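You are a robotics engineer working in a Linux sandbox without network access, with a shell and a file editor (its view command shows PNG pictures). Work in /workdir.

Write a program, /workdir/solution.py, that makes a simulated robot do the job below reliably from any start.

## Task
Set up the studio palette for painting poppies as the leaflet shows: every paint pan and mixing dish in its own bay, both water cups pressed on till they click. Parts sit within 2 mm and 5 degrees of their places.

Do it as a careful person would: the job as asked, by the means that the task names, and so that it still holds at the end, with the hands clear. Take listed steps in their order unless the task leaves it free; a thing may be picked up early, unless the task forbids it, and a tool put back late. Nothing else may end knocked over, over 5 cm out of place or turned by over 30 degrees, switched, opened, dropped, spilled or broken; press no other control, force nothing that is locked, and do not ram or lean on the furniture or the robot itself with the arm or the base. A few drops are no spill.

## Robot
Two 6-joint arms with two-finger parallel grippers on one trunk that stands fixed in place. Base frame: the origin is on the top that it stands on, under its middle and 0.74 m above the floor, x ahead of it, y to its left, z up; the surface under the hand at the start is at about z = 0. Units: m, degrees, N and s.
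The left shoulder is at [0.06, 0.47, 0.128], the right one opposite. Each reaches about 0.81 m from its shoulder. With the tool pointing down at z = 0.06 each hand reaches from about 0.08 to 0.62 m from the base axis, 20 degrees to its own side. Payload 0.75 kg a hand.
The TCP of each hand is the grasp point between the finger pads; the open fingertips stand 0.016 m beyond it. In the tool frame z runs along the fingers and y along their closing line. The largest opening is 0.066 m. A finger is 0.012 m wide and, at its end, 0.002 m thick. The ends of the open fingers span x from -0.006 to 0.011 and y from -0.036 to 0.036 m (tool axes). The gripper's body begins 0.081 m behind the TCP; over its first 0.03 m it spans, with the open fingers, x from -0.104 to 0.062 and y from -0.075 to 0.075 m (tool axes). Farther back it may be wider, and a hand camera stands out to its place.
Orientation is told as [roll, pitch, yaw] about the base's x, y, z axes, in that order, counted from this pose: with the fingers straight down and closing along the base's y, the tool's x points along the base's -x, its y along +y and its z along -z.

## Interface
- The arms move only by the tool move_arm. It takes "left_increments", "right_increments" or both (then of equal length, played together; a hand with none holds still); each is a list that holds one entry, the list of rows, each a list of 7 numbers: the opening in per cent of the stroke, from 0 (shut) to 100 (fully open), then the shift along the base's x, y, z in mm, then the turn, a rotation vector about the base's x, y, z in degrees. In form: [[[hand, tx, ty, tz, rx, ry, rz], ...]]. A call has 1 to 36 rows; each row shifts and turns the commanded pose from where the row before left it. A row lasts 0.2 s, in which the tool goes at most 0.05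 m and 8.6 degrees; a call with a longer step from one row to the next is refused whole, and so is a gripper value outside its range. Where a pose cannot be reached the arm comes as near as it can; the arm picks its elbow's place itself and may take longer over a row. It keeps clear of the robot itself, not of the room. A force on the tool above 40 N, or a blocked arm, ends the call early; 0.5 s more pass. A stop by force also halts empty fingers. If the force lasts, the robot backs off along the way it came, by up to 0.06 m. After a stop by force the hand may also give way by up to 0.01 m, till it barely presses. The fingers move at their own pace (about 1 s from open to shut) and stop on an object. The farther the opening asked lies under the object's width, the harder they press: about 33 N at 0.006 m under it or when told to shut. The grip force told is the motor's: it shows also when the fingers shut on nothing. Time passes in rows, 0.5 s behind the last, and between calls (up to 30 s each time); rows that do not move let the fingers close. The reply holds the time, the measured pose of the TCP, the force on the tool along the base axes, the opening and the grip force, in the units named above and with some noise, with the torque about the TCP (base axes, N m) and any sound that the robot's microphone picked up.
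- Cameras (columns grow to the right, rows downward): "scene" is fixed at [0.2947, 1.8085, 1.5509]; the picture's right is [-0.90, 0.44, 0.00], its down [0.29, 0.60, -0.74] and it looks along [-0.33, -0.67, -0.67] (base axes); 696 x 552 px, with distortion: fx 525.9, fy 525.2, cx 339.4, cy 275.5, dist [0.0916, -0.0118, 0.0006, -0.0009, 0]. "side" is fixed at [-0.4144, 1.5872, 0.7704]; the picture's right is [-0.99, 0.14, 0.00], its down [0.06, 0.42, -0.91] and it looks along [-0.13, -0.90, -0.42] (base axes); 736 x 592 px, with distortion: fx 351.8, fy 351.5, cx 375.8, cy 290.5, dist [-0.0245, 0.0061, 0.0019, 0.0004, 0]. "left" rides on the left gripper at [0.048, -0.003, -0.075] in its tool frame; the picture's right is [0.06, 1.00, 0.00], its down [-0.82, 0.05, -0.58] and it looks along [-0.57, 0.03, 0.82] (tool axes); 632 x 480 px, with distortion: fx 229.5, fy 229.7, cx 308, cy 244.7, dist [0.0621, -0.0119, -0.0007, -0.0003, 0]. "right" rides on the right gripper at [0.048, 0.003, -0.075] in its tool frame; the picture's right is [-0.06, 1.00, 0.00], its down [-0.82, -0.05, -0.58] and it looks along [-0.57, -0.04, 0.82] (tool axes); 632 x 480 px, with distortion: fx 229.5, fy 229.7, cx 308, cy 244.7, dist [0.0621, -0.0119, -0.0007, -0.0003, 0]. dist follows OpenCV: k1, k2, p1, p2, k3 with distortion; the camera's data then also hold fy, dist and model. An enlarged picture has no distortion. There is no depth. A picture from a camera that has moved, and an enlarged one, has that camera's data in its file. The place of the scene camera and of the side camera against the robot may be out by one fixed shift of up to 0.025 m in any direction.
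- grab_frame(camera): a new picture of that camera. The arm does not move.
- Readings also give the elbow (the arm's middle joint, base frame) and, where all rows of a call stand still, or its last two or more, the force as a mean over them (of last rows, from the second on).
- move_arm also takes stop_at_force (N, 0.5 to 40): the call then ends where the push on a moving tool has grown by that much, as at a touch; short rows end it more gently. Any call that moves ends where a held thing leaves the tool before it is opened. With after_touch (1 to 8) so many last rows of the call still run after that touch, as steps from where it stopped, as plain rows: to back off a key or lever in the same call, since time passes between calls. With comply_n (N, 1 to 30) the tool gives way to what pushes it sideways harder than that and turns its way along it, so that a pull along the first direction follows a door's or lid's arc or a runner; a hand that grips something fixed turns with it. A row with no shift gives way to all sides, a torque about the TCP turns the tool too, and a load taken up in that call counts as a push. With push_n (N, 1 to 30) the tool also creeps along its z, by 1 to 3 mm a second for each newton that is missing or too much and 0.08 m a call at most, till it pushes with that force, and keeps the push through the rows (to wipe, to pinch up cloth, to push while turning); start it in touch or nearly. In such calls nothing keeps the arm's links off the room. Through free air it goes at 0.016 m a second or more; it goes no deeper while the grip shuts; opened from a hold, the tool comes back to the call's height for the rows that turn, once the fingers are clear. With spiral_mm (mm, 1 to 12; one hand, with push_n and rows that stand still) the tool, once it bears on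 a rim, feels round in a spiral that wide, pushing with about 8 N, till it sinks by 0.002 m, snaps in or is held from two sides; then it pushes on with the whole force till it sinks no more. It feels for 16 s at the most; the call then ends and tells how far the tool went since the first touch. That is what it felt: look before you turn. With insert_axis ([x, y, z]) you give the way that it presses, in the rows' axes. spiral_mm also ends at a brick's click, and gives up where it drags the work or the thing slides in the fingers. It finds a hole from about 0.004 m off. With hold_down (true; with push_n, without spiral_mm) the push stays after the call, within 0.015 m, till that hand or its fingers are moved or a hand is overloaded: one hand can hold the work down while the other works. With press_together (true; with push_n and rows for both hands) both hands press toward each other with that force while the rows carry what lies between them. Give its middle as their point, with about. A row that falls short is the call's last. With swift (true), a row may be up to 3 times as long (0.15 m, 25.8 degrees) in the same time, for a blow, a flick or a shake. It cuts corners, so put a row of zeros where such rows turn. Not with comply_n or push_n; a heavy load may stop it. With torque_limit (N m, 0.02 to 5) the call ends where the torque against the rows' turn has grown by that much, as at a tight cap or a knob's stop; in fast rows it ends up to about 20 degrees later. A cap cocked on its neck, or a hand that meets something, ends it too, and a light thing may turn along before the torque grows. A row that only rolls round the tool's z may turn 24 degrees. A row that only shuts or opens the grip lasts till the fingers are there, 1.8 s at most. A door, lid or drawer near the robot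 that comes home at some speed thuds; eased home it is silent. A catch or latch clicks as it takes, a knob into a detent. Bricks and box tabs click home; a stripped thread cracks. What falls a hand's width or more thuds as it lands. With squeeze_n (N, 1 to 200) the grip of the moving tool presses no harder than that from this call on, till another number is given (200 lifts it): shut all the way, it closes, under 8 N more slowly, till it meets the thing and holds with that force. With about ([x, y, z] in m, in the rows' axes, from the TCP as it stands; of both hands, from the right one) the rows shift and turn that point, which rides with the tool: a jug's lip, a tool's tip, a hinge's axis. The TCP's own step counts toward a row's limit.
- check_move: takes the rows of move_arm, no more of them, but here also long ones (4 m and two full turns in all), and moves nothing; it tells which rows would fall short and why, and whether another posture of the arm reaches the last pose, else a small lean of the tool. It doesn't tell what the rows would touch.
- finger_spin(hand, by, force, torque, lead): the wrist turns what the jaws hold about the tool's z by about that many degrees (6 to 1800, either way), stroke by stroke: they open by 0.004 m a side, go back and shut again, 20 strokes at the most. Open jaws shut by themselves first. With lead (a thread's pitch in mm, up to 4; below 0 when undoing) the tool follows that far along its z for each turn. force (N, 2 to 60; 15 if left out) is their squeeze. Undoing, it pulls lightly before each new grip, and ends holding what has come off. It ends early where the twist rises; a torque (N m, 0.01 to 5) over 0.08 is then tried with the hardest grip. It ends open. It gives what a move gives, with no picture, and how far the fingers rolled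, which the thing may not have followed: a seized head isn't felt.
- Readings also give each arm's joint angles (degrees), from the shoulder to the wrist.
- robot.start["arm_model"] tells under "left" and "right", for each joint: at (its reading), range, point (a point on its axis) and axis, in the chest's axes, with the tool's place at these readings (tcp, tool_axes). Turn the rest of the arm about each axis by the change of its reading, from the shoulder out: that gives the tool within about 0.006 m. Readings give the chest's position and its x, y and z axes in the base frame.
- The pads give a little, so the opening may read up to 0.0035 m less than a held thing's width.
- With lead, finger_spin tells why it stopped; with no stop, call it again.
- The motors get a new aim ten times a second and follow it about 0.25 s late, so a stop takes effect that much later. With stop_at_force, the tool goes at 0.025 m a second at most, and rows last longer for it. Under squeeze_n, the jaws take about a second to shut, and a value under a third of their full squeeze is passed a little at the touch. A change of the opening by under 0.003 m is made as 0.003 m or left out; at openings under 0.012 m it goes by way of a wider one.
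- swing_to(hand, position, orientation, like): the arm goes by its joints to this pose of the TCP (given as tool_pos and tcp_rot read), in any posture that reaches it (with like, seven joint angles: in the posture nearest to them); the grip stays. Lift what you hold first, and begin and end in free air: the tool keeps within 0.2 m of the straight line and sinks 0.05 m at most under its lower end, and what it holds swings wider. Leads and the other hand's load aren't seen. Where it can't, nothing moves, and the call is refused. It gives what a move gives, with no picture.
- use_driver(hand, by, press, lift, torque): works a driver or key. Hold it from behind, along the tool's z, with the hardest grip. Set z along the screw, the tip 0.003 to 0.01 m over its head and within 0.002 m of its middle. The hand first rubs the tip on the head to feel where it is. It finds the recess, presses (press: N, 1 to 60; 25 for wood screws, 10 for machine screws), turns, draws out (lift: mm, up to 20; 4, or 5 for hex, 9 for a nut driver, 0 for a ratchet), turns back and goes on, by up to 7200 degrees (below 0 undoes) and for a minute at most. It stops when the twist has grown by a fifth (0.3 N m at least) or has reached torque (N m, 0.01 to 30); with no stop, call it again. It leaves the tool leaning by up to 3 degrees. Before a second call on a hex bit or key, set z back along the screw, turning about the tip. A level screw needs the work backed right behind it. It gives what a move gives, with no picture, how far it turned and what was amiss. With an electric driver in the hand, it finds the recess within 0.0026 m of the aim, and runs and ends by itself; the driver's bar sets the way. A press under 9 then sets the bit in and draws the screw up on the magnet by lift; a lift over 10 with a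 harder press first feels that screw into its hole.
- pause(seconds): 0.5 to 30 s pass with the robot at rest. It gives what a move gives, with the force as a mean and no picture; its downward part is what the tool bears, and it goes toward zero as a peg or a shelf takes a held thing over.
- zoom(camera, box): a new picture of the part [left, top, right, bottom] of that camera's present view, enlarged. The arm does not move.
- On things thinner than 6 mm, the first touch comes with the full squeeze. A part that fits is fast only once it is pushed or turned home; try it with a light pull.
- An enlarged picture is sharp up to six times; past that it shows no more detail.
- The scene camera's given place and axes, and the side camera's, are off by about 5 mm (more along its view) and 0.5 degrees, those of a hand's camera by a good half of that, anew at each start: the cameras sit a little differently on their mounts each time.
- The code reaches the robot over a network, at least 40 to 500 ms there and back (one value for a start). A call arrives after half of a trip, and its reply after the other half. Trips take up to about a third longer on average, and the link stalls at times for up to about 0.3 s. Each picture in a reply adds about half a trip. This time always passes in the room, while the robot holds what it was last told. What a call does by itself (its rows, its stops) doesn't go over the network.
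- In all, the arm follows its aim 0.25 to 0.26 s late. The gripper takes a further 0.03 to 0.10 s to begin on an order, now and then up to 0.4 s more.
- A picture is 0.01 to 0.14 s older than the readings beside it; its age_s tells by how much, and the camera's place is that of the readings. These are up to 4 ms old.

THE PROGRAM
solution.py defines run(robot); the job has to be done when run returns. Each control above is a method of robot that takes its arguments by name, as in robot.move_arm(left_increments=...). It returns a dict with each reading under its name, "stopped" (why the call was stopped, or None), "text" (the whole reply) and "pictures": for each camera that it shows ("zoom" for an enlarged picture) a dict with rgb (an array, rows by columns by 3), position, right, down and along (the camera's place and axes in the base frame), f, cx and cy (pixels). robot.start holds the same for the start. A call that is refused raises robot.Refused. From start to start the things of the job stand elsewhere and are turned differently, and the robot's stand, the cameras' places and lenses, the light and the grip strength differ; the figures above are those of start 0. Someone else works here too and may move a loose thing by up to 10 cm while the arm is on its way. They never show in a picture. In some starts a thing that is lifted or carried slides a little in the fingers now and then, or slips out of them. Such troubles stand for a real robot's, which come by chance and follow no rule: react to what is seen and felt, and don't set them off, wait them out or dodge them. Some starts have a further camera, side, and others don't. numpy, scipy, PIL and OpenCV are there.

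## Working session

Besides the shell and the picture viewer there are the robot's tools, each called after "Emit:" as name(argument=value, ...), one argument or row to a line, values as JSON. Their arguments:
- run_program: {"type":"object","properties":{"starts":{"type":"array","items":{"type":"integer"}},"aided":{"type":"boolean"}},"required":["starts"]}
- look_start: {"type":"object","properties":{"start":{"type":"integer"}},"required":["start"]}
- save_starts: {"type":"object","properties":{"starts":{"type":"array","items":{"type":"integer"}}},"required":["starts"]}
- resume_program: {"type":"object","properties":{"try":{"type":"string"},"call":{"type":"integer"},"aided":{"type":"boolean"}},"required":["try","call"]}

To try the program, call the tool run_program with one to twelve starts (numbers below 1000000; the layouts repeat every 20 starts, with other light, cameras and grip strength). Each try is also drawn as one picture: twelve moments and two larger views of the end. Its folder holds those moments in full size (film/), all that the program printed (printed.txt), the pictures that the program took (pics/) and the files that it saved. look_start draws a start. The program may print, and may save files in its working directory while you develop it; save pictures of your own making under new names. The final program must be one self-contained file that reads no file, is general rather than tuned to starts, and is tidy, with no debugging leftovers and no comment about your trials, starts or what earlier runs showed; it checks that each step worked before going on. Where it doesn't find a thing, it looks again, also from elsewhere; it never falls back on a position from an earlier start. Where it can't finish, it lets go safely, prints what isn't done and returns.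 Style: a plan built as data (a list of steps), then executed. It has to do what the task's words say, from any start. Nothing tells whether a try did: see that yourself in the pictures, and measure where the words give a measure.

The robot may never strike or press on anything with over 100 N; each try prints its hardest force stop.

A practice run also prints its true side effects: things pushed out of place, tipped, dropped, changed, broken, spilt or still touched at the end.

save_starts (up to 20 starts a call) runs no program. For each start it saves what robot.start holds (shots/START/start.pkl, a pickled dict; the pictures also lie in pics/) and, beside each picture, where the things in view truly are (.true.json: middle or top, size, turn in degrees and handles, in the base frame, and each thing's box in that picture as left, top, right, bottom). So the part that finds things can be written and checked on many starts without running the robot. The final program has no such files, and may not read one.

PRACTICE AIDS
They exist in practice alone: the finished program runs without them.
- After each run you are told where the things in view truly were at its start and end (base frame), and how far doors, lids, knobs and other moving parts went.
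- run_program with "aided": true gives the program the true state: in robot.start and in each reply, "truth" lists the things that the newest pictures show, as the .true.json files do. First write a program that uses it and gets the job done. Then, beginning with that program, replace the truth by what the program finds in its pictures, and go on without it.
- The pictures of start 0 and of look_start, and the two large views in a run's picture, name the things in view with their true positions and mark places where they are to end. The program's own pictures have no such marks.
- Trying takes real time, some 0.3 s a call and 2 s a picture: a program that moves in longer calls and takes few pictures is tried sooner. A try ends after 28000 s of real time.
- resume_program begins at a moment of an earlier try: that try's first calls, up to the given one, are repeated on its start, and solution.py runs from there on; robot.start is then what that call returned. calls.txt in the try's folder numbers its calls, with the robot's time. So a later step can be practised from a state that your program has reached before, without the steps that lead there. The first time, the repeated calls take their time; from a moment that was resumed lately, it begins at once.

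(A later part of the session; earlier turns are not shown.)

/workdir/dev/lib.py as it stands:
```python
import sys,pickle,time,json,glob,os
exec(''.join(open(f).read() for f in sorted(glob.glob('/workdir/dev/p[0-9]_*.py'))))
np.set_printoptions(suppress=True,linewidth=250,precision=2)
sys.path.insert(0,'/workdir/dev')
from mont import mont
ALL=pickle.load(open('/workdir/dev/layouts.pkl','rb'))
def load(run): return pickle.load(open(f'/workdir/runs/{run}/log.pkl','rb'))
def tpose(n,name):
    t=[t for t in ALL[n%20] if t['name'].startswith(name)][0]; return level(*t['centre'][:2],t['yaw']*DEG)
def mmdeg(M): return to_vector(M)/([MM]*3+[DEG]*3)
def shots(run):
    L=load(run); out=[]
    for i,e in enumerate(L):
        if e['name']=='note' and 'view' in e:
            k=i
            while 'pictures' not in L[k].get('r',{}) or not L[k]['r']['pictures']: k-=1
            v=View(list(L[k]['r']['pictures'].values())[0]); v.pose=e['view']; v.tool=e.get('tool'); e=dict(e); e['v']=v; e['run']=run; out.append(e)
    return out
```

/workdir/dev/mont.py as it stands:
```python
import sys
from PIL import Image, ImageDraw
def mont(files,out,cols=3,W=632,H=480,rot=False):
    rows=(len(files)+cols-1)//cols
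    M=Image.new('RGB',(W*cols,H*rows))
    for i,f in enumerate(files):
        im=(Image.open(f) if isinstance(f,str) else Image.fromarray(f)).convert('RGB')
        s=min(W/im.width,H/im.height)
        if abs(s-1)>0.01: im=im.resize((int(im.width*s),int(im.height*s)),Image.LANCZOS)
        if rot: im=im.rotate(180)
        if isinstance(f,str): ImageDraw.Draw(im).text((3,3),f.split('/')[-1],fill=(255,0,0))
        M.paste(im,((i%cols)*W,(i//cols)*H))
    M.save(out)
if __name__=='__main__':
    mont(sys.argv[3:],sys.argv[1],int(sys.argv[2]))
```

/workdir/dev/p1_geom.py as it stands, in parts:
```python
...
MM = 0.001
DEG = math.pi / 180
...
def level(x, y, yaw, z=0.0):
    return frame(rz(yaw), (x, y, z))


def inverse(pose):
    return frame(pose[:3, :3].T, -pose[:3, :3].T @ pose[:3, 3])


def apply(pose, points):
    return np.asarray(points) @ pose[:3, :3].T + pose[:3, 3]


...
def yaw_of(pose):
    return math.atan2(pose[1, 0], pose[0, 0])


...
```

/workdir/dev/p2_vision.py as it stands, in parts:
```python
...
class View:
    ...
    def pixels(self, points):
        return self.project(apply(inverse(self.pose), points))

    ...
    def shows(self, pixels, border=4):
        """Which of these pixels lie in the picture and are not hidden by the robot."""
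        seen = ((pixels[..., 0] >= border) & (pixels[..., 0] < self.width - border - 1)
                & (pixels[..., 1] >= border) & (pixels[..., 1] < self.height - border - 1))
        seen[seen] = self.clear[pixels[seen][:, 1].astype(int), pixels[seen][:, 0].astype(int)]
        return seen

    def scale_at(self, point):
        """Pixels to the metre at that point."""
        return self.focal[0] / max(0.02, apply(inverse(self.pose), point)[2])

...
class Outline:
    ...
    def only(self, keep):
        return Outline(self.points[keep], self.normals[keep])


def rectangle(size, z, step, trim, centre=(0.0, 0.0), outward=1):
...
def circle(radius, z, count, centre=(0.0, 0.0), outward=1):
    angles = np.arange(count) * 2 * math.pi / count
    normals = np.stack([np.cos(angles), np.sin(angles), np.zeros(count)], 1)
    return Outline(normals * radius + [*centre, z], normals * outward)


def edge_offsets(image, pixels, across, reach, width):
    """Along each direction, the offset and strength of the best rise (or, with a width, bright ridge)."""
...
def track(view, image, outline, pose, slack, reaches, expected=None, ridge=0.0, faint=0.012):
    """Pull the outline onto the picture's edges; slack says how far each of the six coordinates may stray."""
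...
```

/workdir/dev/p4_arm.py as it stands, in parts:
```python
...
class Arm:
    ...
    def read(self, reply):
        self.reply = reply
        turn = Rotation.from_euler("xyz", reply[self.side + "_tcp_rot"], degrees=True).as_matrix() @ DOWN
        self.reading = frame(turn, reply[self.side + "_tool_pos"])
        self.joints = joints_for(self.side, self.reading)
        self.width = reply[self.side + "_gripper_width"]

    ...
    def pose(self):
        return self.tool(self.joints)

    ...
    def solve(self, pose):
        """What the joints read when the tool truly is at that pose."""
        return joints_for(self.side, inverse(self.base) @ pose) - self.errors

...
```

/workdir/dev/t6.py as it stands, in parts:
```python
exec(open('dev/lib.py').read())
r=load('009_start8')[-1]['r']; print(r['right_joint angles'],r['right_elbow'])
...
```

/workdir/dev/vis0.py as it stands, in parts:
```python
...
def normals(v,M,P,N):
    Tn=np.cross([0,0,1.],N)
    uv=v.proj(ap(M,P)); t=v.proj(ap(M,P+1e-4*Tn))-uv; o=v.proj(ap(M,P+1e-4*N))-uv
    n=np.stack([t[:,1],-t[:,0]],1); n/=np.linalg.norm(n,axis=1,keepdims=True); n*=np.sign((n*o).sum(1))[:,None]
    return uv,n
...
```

View /workdir/v/a.png

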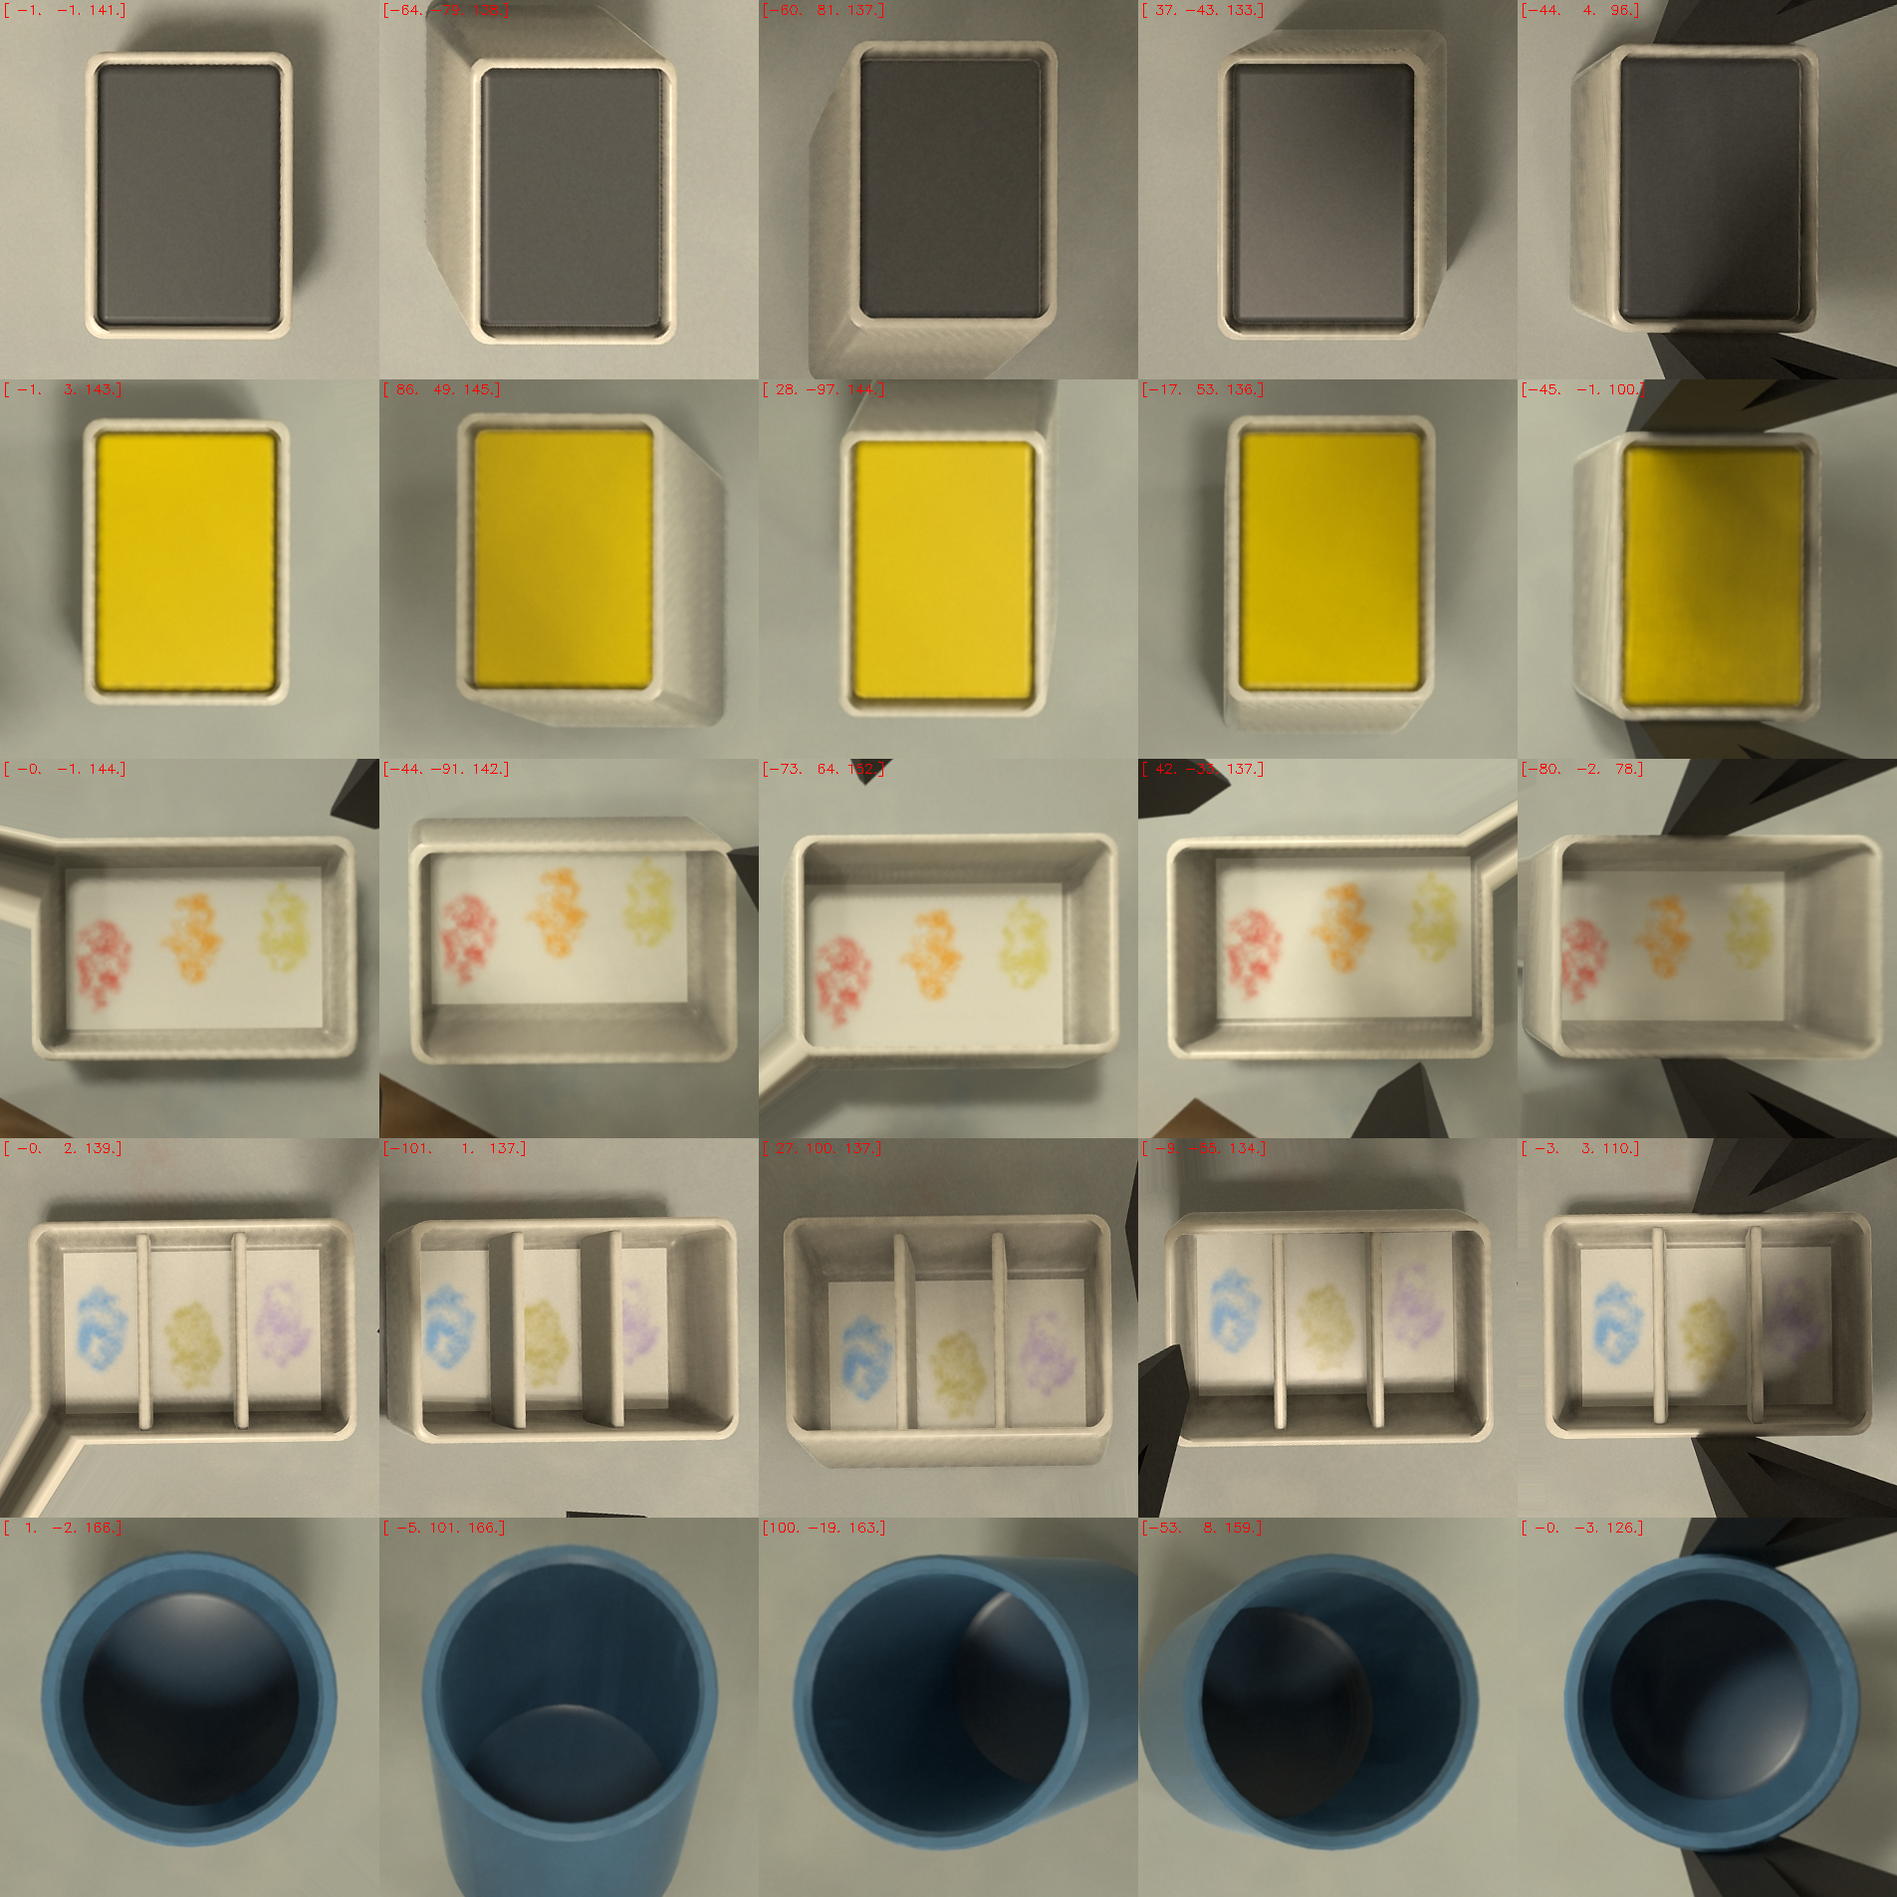

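```bash
cd /workdir; cat > dev/t7.py <<'E'
exec(open('dev/lib.py').read())
S=[e for r in('010_start13','010_start15','010_start12') for e in shots(r) if e['what']=='table']
def paleness(v):
    rgb=cv2.GaussianBlur(v.rgb,(0,0),.6)/[1.08,1,.85]; return (rgb.min(2)+4)/(rgb.max(2)+4)
def model(kind,p,eye):
    if kind in('pan','grey'):
        o=rectangle((.023,.033),.016,MM,2.5*MM); far=((eye-o.points)*o.normals).sum(1)<0; lean=-((eye-o.points)*o.normals).sum(1)/(eye[2]-.016)
        o.points=o.points+o.normals*np.where(far,p[1],p[0])[:,None]; o.points[:,2]+=np.where(far,p[3],p[2])
        return o.only(lean<.25) if kind=='grey' else o
    if kind=='dish':
        o=rectangle((.076,.050),.016,1.5*MM,5*MM); far=((eye-o.points)*o.normals).sum(1)<0
        o.points=o.points+o.normals*np.where(far,p[1],p[0])[:,None]; o.points[:,2]+=np.where(far,p[3],p[2])
        f=rectangle((.072,.046),.003,1.5*MM,2*MM,outward=-1); up=f.points+(eye-f.points)*(.013/(eye[2]-.003)); f=f.only((abs(up[:,0])<.036)&(abs(up[:,1])<.023))
        f.points=f.points-f.normals*np.where(abs(f.normals[:,0])>.5,p[4],p[5])[:,None]; f.points[:,2]+=p[6]
        return o+f
    o=circle(.0185,.038,90); far=((eye-o.points)*o.normals).sum(1)<0
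    o.points=o.points+o.normals*np.where(far,p[1],p[0])[:,None]; o.points[:,2]+=np.where(far,p[3],p[2]); return o
for kind,sel in(('pan',lambda k:'pan' in k and 'grey' not in k),('grey',lambda k:'grey' in k),('dish',lambda k:'dish' in k),('cup',lambda k:'cup' in k)):
    E=[e for e in S if sel(e['kind'])]; p=np.zeros(7); 
    if kind=='pan': p[3]=-.0015
    keys=sorted({(e['run'],e['kind'],round(e['part'][0,3],2)) for e in E})
    for e in E: e['img']=paleness(e['v']) if kind=='pan' else e['v'].light; e['k']=keys.index((e['run'],e['kind'],round(e['part'][0,3],2))); e['fit']=e['part']; e['eye']=apply(inverse(e['part']),e['v'].pose[:3,3])
    for it in range(3):
        for e in E:
            v=e['v']; o=model(kind,p,e['eye']); f=track(v,e['img'],o,e['fit'],[.01,.01,.5*MM,.1*DEG,.1*DEG,.1 if kind!='cup' else 1e-4],(3*MM,2*MM,MM,.5*MM) if it==0 else (.7*MM,.4*MM),expected=e['part']); e['fit']=f.pose; e['share']=f.share
            px=v.pixels(apply(f.pose,o.points)); t=v.pixels(apply(f.pose,o.points+1e-4*np.cross([0,0,1],o.normals)))-px; ah=v.pixels(apply(f.pose,o.points+1e-4*o.normals))-px
            n=np.stack([t[:,1],-t[:,0]],1); n/=np.linalg.norm(n,axis=1,keepdims=True); n*=np.sign((n*ah).sum(1))[:,None]; sc=v.scale_at(f.pose[:3,3])
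            off,st=edge_offsets(e['img'],px,n,(1.5 if it==0 else .6)*MM*sc,0); e['m']=(px+off[:,None]*n,n,(st>.012)*v.shows(px)/sc/MM)
        def mis(x):
            out=[x[:7]/5,x[7:7+len(keys)]/.7,x[7+len(keys):].reshape(-1,5)[:,2]/.15]
            for i,e in enumerate(E):
                d=x[7+len(keys)+5*i:][:5]; P=level(*e['fit'][:2,3],yaw_of(e['fit']))@level(d[0]*MM,d[1]*MM,d[3]*DEG,(d[2]+x[7+e['k']])*MM); ed,n,w=e['m']
                out.append(((e['v'].pixels(apply(P,model(kind,x[:7]*MM,e['eye']).points))-ed)*n).sum(1)*w/.3)
                e['P']=P
            for k in range(len(keys)):
                c=np.array([e['P'][:2,3] for e in E if e['k']==k]); out.append((c-c.mean(0)).ravel()/(.3*MM))
            return np.concatenate(out+[x[7+len(keys):].reshape(-1,5)[:,3:].ravel()*.1])
        x=np.r_[p/MM,np.zeros(len(keys)+5*len(E))]
        for _ in range(2):
            r=mis(x); J=np.stack([(mis(x+1e-3*a)-r)/1e-3 for a in np.eye(len(x))],1); w=1/(1+r*r); x=x-np.linalg.solve((J.T*w)@J+1e-3*np.eye(len(x)),(J.T*w)@r)
        mis(x); p=x[:7]*MM
    print(kind,len(E),'p',p/MM,'z',x[7:7+len(keys)],'share',np.array([e['share'] for e in E]))
    print('  scatter',[np.round(np.array([e['fit'][:2,3] for e in E if e['k']==k]).std(0)/MM,2).tolist() for k in range(len(keys))])
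E
time python3 dev/t7.py
```

```text
pan 36 p [-0.15 -0.09  1.19  0.53  0.    0.    0.  ] z [ 0.17 -0.53 -0.15  0.08 -0.36  0.25  0.16 -0.07  0.48] share [1.   1.   1.   1.   1.   1.   0.76 1.   1.   1.   1.   1.   1.   1.   0.62 1.   1.   1.   0.8  1.   1.   1.   1.   1.   1.   1.   0.7  1.   1.   1.   0.8  1.   1.   1.   1.   1.  ]
  scatter [[0.33, 0.27], [0.34, 0.64], [0.11, 0.15], [0.13, 0.52], [0.31, 0.2], [0.38, 0.25], [0.26, 0.2], [0.61, 0.37], [0.02, 0.26]]
grey 12 p [0.15 0.01 1.41 0.42 0.   0.   0.  ] z [-0.1  -0.12  0.28] share [1. 1. 1. 1. 1. 1. 1. 1. 1. 1. 1. 1.]
  scatter [[0.15, 0.24], [0.03, 0.15], [0.08, 0.16]]
dish 16 p [ 0.36  0.76  0.12  0.59 -0.79 -0.86  2.3 ] z [ 0.15 -0.27  0.3  -0.11] share [1.   1.   0.82 1.   0.88 0.83 0.6  0.81 1.   1.   0.97 1.   0.95 0.81 0.97 0.95]
  scatter [[0.2, 0.19], [0.39, 0.59], [1.38, 0.3], [0.22, 0.48]]
cup 12 p [-0.28 -0.23  0.96  1.19  0.    0.    0.  ] z [ 0.13 -0.08 -0.  ] share [1.   1.   0.95 1.   1.   1.   1.   0.98 1.   1.   0.96 1.  ]
  scatter [[0.19, 0.12], [0.17, 0.29], [0.21, 0.16]]
real	0m26.405s
user	0m28.400s
sys	0m0.551s
```

```bash
cd /workdir; ls dev v runs; wc -l dev/*.py; cat dev/p1_geom.py
```

```text
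dev:
005_start11.pkl
005_start6.pkl
005_start8.pkl
an2.py
an3.py
an4.py
an5.py
an6.py
base0.py
build.sh
cal2.py
cal_pal.py
e1.py
e2.py
e3.py
e4.py
e5.py
e6.py
ecommon.py
laymap.py
layouts.pkl
lib.py
logwrap.py
mont.py
p1_geom.py
p2_vision.py
p3_things.py
p4_arm.py
palviews.pkl
sights_005_start11.pkl
sights_005_start6.pkl
sights_005_start8.pkl
sights_008_start8.pkl
t1.py
t2.py
t3.py
t4.py
t5.py
t6.py
t7.py
vis0.py

runs:
002_start2
003_start0
004_start6
005_start11
005_start6
005_start8
006_start11
006_start6
006_start8
007_start11
007_start8
008_start8
009_start6
009_start8
010_start12
010_start13
010_start15

v:
11.txt
8.txt
a.png
b.png
lay.png
m_left_0.png
m_left_1.png
m_right_0.png
m_right_1.png
m_scene_0.png
m_scene_1.png
   17 dev/an2.py
   30 dev/an3.py
   11 dev/an4.py
   11 dev/an5.py
   13 dev/an6.py
   67 dev/base0.py
   25 dev/cal2.py
   60 dev/cal_pal.py
   25 dev/e1.py
   30 dev/e2.py
   46 dev/e3.py
   18 dev/e4.py
   74 dev/e5.py
   34 dev/e6.py
   16 dev/ecommon.py
   23 dev/laymap.py
   18 dev/lib.py
   42 dev/logwrap.py
   15 dev/mont.py
  125 dev/p1_geom.py
  179 dev/p2_vision.py
   26 dev/p3_things.py
  159 dev/p4_arm.py
    9 dev/t1.py
   17 dev/t2.py
   25 dev/t3.py
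   40 dev/t4.py
   23 dev/t5.py
   14 dev/t6.py
   43 dev/t7.py
  113 dev/vis0.py
 1348 total
import itertools
import math

import cv2
import numpy as np
from scipy import ndimage
from scipy.optimize import least_squares
from scipy.spatial.transform import Rotation

MM = 0.001
DEG = math.pi / 180


# ---------------------------------------------------------------- poses and kinematics

def frame(turn=np.eye(3), place=(0, 0, 0)):
    pose = np.eye(4)
    pose[:3, :3], pose[:3, 3] = turn, place
    return pose


def shift(x=0.0, y=0.0, z=0.0):
    return frame(place=(x, y, z))


def rx(angle):
    c, s = math.cos(angle), math.sin(angle)
    return np.array([[1, 0, 0], [0, c, -s], [0, s, c]])


def ry(angle):
    c, s = math.cos(angle), math.sin(angle)
    return np.array([[c, 0, s], [0, 1, 0], [-s, 0, c]])


def rz(angle):
    c, s = math.cos(angle), math.sin(angle)
    return np.array([[c, -s, 0], [s, c, 0], [0, 0, 1]])


def level(x, y, yaw, z=0.0):
    return frame(rz(yaw), (x, y, z))


def inverse(pose):
    return frame(pose[:3, :3].T, -pose[:3, :3].T @ pose[:3, 3])


def apply(pose, points):
    return np.asarray(points) @ pose[:3, :3].T + pose[:3, 3]


def from_vector(vector):
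    return frame(Rotation.from_rotvec(vector[3:]).as_matrix(), vector[:3])


def to_vector(pose):
    return np.r_[pose[:3, 3], Rotation.from_matrix(pose[:3, :3]).as_rotvec()]


def yaw_of(pose):
    return math.atan2(pose[1, 0], pose[0, 0])


def lean_of(pose):
    return math.acos(min(1.0, pose[2, 2]))


def wrap(angle, period=2 * math.pi):
    return (angle + period / 2) % period - period / 2


def apart(a, b):
    """Distance of two poses across the table."""
    return math.hypot(a[0, 3] - b[0, 3], a[1, 3] - b[1, 3])


def between(a, b, step, turn):
    """Poses along the straight way from a (left out) to b."""
    way = b[:3, 3] - a[:3, 3]
    spin = Rotation.from_matrix(b[:3, :3] @ a[:3, :3].T).as_rotvec()
    count = max(1, math.ceil(np.linalg.norm(way) / step), math.ceil(np.linalg.norm(spin) / turn))
    return [frame(Rotation.from_rotvec(spin * k / count).as_matrix() @ a[:3, :3], a[:3, 3] + way * k / count)
            for k in range(1, count + 1)]


DOWN = np.diag([-1.0, 1.0, -1.0])


def facing(yaw, tilt=0.0, roll=0.0):
    """Tool axes with the camera looking along yaw, and the fingertips swung that way by tilt."""
    return rz(yaw) @ ry(-tilt) @ rx(roll) @ DOWN


SHOULDER = {"left": np.array([0.06, 0.47, 0.128]), "right": np.array([0.06, -0.47, 0.128])}
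UPPER_ARM, FOREARM, WRIST_TO_TCP = np.array([0.05955, 0.0, 0.3]), 0.3, 0.1997


def skeleton(side, q):
    """Elbow, wrist and tool pose at the joint angles q."""
    upper = rz(q[0]) @ ry(q[1])
    elbow = SHOULDER[side] + upper @ UPPER_ARM
    fore = upper @ ry(q[2])
    wrist = elbow + FOREARM * fore[:, 2]
    hand = fore @ rz(q[3]) @ ry(q[4]) @ rz(q[5])
    return elbow, wrist, frame(hand, wrist + WRIST_TO_TCP * hand[:, 2])


def tool_at(side, q):
    return skeleton(side, q)[2]


def joints_for(side, pose):
    """Joint angles, elbow up, for a tool pose; the arm is taken as stretched where the pose is too far."""
    wrist = pose[:3, 3] - WRIST_TO_TCP * pose[:3, 2] - SHOULDER[side]
    out = math.hypot(wrist[0], wrist[1])
    upper, span = math.hypot(UPPER_ARM[0], UPPER_ARM[2]), math.hypot(out, wrist[2])
    line, kink = math.atan2(out, wrist[2]), math.atan2(UPPER_ARM[0], UPPER_ARM[2])
    first = line - math.acos(min(1.0, (upper ** 2 + span ** 2 - FOREARM ** 2) / (2 * upper * span)))
    second = line + math.acos(max(-1.0, min(1.0, (FOREARM ** 2 + span ** 2 - upper ** 2) / (2 * FOREARM * span))))
    waist = math.atan2(wrist[1], wrist[0])
    hand = (rz(waist) @ ry(second)).T @ pose[:3, :3]
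    return np.array([waist, first - kink, second - first + kink, math.atan2(hand[1, 2], hand[0, 2]),
                     math.acos(max(-1.0, min(1.0, hand[2, 2]))), math.atan2(hand[2, 1], -hand[2, 0])])
```

```bash
cd /workdir; cat dev/p2_vision.py; cat dev/p3_things.py
```

```text
# ---------------------------------------------------------------- pictures

class View:
    """One picture of a hand camera, with the best estimate of where the camera was."""

    def __init__(self, picture):
        self.rgb = picture["rgb"].astype(np.float32)
        self.height, self.width = self.rgb.shape[:2]
        self.focal = np.array([picture["f"], picture.get("fy", picture["f"])])
        self.centre = np.array([picture["cx"], picture["cy"]])
        self.dist = np.array(picture.get("dist", np.zeros(5)), float)
        u, _, v = np.linalg.svd(np.array([picture["right"], picture["down"], picture["along"]]).T)
        self.told = frame(u @ v, picture["position"])
        self.pose = self.told
        self.tool = self.joints = None
        self.light = np.log(self.rgb.mean(2) + 8)
        soft = cv2.GaussianBlur(self.rgb, (0, 0), 1.5)
        black = (soft.max(2) < 0.36 * np.percentile(soft.max(2), 90)) & (np.ptp(soft, axis=2) < 0.45 * soft.max(2))
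        black = cv2.morphologyEx(black.astype(np.uint8), cv2.MORPH_OPEN, np.ones((5, 5), np.uint8))
        self.clear = cv2.dilate(black, np.ones((9, 9), np.uint8)) == 0

    def pixels(self, points):
        return self.project(apply(inverse(self.pose), points))

    def project(self, local):
        depth = np.maximum(local[..., 2], 1e-3)
        x, y = np.clip(local[..., 0] / depth, -2, 2), np.clip(local[..., 1] / depth, -2, 2)
        k1, k2, p1, p2 = self.dist[:4]
        r2 = x * x + y * y
        bend = 1 + k1 * np.minimum(r2, 4) + k2 * np.minimum(r2, 4) ** 2
        bent = np.stack([x * bend + 2 * p1 * x * y + p2 * (r2 + 2 * x * x),
                         y * bend + p1 * (r2 + 2 * y * y) + 2 * p2 * x * y], -1)
        return np.where(local[..., 2:] > 1e-3, bent * self.focal + self.centre, -1e4)

    def shows(self, pixels, border=4):
        """Which of these pixels lie in the picture and are not hidden by the robot."""
        seen = ((pixels[..., 0] >= border) & (pixels[..., 0] < self.width - border - 1)
                & (pixels[..., 1] >= border) & (pixels[..., 1] < self.height - border - 1))
        seen[seen] = self.clear[pixels[seen][:, 1].astype(int), pixels[seen][:, 0].astype(int)]
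        return seen

    def scale_at(self, point):
        """Pixels to the metre at that point."""
        return self.focal[0] / max(0.02, apply(inverse(self.pose), point)[2])

    def flatten(self, image, plane, half, step):
        """The image as seen from straight above the plane (rows along its y), and where it is valid."""
        xs, ys = (np.arange(-round(h / step), round(h / step) + 1) * step for h in half)
        grid = np.stack([*np.meshgrid(xs, ys), np.zeros((len(ys), len(xs)))], -1)
        pixels = self.pixels(apply(plane, grid)).astype(np.float32)
        blur = 0.4 * step * self.scale_at(plane[:3, 3])
        if blur > 0.5:
            image = cv2.GaussianBlur(image, (0, 0), min(blur, 8))
        return sample(image, pixels), self.shows(pixels, 1)


def sample(image, pixels):
    pixels = pixels.astype(np.float32)
    return cv2.remap(image, pixels[..., 0], pixels[..., 1], cv2.INTER_LINEAR, borderMode=cv2.BORDER_REPLICATE)


class Outline:
    """Points on level edges of a thing, each with the direction in which the picture gets brighter."""

    def __init__(self, points, normals):
        self.points, self.normals = np.asarray(points, float), np.asarray(normals, float)

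    def __add__(self, other):
        return Outline(np.vstack([self.points, other.points]), np.vstack([self.normals, other.normals]))

    def only(self, keep):
        return Outline(self.points[keep], self.normals[keep])


def rectangle(size, z, step, trim, centre=(0.0, 0.0), outward=1):
    points, normals = [], []
    for axis, sign in itertools.product((0, 1), (1, -1)):
        reach = size[1 - axis] / 2 - trim
        for along in np.linspace(-reach, reach, int(2 * reach / step) + 1):
            point, normal = np.array([*centre, z]), np.zeros(3)
            point[axis] += sign * size[axis] / 2
            point[1 - axis] += along
            normal[axis] = sign * outward
            points.append(point)
            normals.append(normal)
    return Outline(points, normals)


def circle(radius, z, count, centre=(0.0, 0.0), outward=1):
    angles = np.arange(count) * 2 * math.pi / count
    normals = np.stack([np.cos(angles), np.sin(angles), np.zeros(count)], 1)
    return Outline(normals * radius + [*centre, z], normals * outward)


def edge_offsets(image, pixels, across, reach, width):
    """Along each direction, the offset and strength of the best rise (or, with a width, bright ridge)."""
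    spare = 3 + 2 * width
    offsets = np.arange(-math.ceil(reach + spare), math.ceil(reach + spare) + 0.1, 0.5)
    lines = pixels[:, None] + offsets[None, :, None] * across[:, None]
    along = np.stack([-across[:, 1], across[:, 0]], 1)[:, None]
    profile = sum(sample(image, lines + k * along) for k in (-2, -1, 0, 1, 2)) / 5
    if width:
        sigma = max(2.0, width)
        response = -ndimage.gaussian_filter1d(profile, sigma, axis=1, order=2, truncate=5) * sigma ** 2
    else:
        response = 2 * ndimage.gaussian_filter1d(profile, 1.8, axis=1, order=1)
    inside = np.abs(offsets) <= reach + 0.5
    response, offsets = response[:, inside], offsets[inside]
    best = np.argmax(response * np.exp(-0.5 * (offsets / reach) ** 2), 1).clip(1, len(offsets) - 2)
    before, peak, after = (response[np.arange(len(best)), best + k] for k in (-1, 0, 1))
    return offsets[best] + np.clip(0.25 * (before - after) / np.minimum(before - 2 * peak + after, -1e-9), -0.5, 0.5), peak


class Fit:
    """A pose found in a picture: how many outline points were in view and which share of them it met."""

    def __init__(self, pose, count=0, share=0.0):
        self.pose, self.count, self.share = pose, count, share


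def track(view, image, outline, pose, slack, reaches, expected=None, ridge=0.0, faint=0.012):
    """Pull the outline onto the picture's edges; slack says how far each of the six coordinates may stray."""
    camera, expected = inverse(view.pose), pose if expected is None else expected
    scale, slack = view.scale_at(pose[:3, 3]), np.asarray(slack, float)
    nudges = [from_vector(1e-5 * axis) for axis in np.eye(6)]
    for reach in reaches:
        reach = max(1.5, reach * scale)
        pixels, ahead, aside = (view.project(apply(camera @ pose, outline.points + extra))
                                for extra in (0, 1e-4 * outline.normals, 1e-4 * np.cross([0, 0, 1], outline.normals)))
        seen = view.shows(pixels)
        if seen.sum() < 12:
            return Fit(pose)
        pixels, ahead, aside = pixels[seen], ahead[seen] - pixels[seen], aside[seen] - pixels[seen]
        across = np.stack([aside[:, 1], -aside[:, 0]], 1) / (np.linalg.norm(aside, axis=1, keepdims=True) + 1e-12)
        across *= np.sign((across * ahead).sum(1))[:, None]
        offsets, strength = edge_offsets(image, pixels, across, reach, ridge * scale)
        edges, points = pixels + offsets[:, None] * across, outline.points[seen]
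        noise = max(0.4, 0.12 * MM * scale, reach / 4)

        def misses(trial):
            return ((view.project(apply(camera @ trial, points)) - edges) * across).sum(1)

        for _ in range(3):
            miss = misses(pose)
            slope = np.stack([(misses(pose @ nudge) - miss) / 1e-5 for nudge in nudges], 1)
            weight = (strength > faint) / (noise ** 2 + miss ** 2) * min(1.0, 60 / len(miss))
            stray = to_vector(inverse(expected) @ pose)
            pose = pose @ from_vector(-np.linalg.solve((slope.T * weight) @ slope + np.diag(slack ** -2),
                                                       (slope.T * weight) @ miss + stray / slack ** 2))
    met = (np.abs(misses(pose)) < max(0.8, 0.3 * MM * scale, 0.25 * ridge * scale)) & (strength > faint)
    return Fit(pose, len(met), met.mean())


def slopes(flat, valid, soft):
    """Directions of the edges in a flattened image; strong edges count no more than clear ones."""
    flat = cv2.GaussianBlur(flat, (0, 0), 0.8)
    slope = np.stack([cv2.Sobel(flat, cv2.CV_32F, 1, 0), cv2.Sobel(flat, cv2.CV_32F, 0, 1)], -1) / 8
    return slope / (np.linalg.norm(slope, axis=2, keepdims=True) + soft) * valid[..., None]


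def search(view, image, outline, around, half, step, turns, keep):
    """The level poses within half of around, turned by one of turns, at which the outline meets most edges."""
    radius = np.linalg.norm(outline.points[:, :2], axis=1).max() + step
    cells, height = math.ceil(radius / step), outline.points[:, 2].mean()
    plane = around @ shift(z=height)
    field = slopes(*view.flatten(image, plane, [h + cells * step for h in half], step), 0.03).astype(np.float32)
    scores = []
    for turn in turns:
        stamp = np.zeros((2 * cells + 1, 2 * cells + 1, 2), np.float32)
        spots = np.round(outline.points @ rz(turn).T / step).astype(int) + cells
        np.add.at(stamp, (spots[:, 1], spots[:, 0]), (outline.normals @ rz(turn).T)[:, :2])
        scores.append(cv2.matchTemplate(field, stamp, cv2.TM_CCORR))
    scores = np.array(scores)
    peaks = np.argwhere(scores == ndimage.maximum_filter(scores, (3, 5, 5)))
    peaks = peaks[np.argsort(-scores[tuple(peaks.T)])[:keep]]
    return [around @ level((column - scores.shape[2] // 2) * step, (row - scores.shape[1] // 2) * step, turns[k])
            for k, row, column in peaks]


# ---------------------------------------------------------------- the palette

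PALETTE_SIZE, PALETTE_TOP, BAY_FLOOR = (0.246, 0.176), 0.014, 0.008
PAN_BAYS = [(-0.099 + 0.036 * k, y) for y in (0.062, -0.062) for k in range(5)]
DISH_BAYS = [(-0.0715, 0.0), (0.0175, 0.0)]
PEGS = [(0.095, 0.04), (0.095, -0.04)]
LOOSE = [0.05, 0.05, 0.05, 0.2, 0.2, 0.2]


def palette_outline(filled=()):
    outline = rectangle(PALETTE_SIZE, PALETTE_TOP, 3 * MM, 12 * MM, outward=-1)
    for bays, size in ((PAN_BAYS, (0.027, 0.037)), (DISH_BAYS, (0.083, 0.057))):
        for bay in bays:
            if bay not in filled:
                outline += rectangle(size, PALETTE_TOP, 3 * MM, 1.5 * MM, bay)
    return outline


def find_palette(view, around, half, turns):
    """The palette as the camera sees it, without trusting the camera's pose."""
    outline = palette_outline()
    fits = [track(view, view.light, outline, guess, LOOSE, [6 * MM, 5 * MM, 4 * MM, 3 * MM, 2 * MM, MM])
            for guess in search(view, view.light, outline, around, half, 3 * MM, turns, 8)]
    return max(fits, key=lambda fit: fit.count * (fit.share - 0.5))
```

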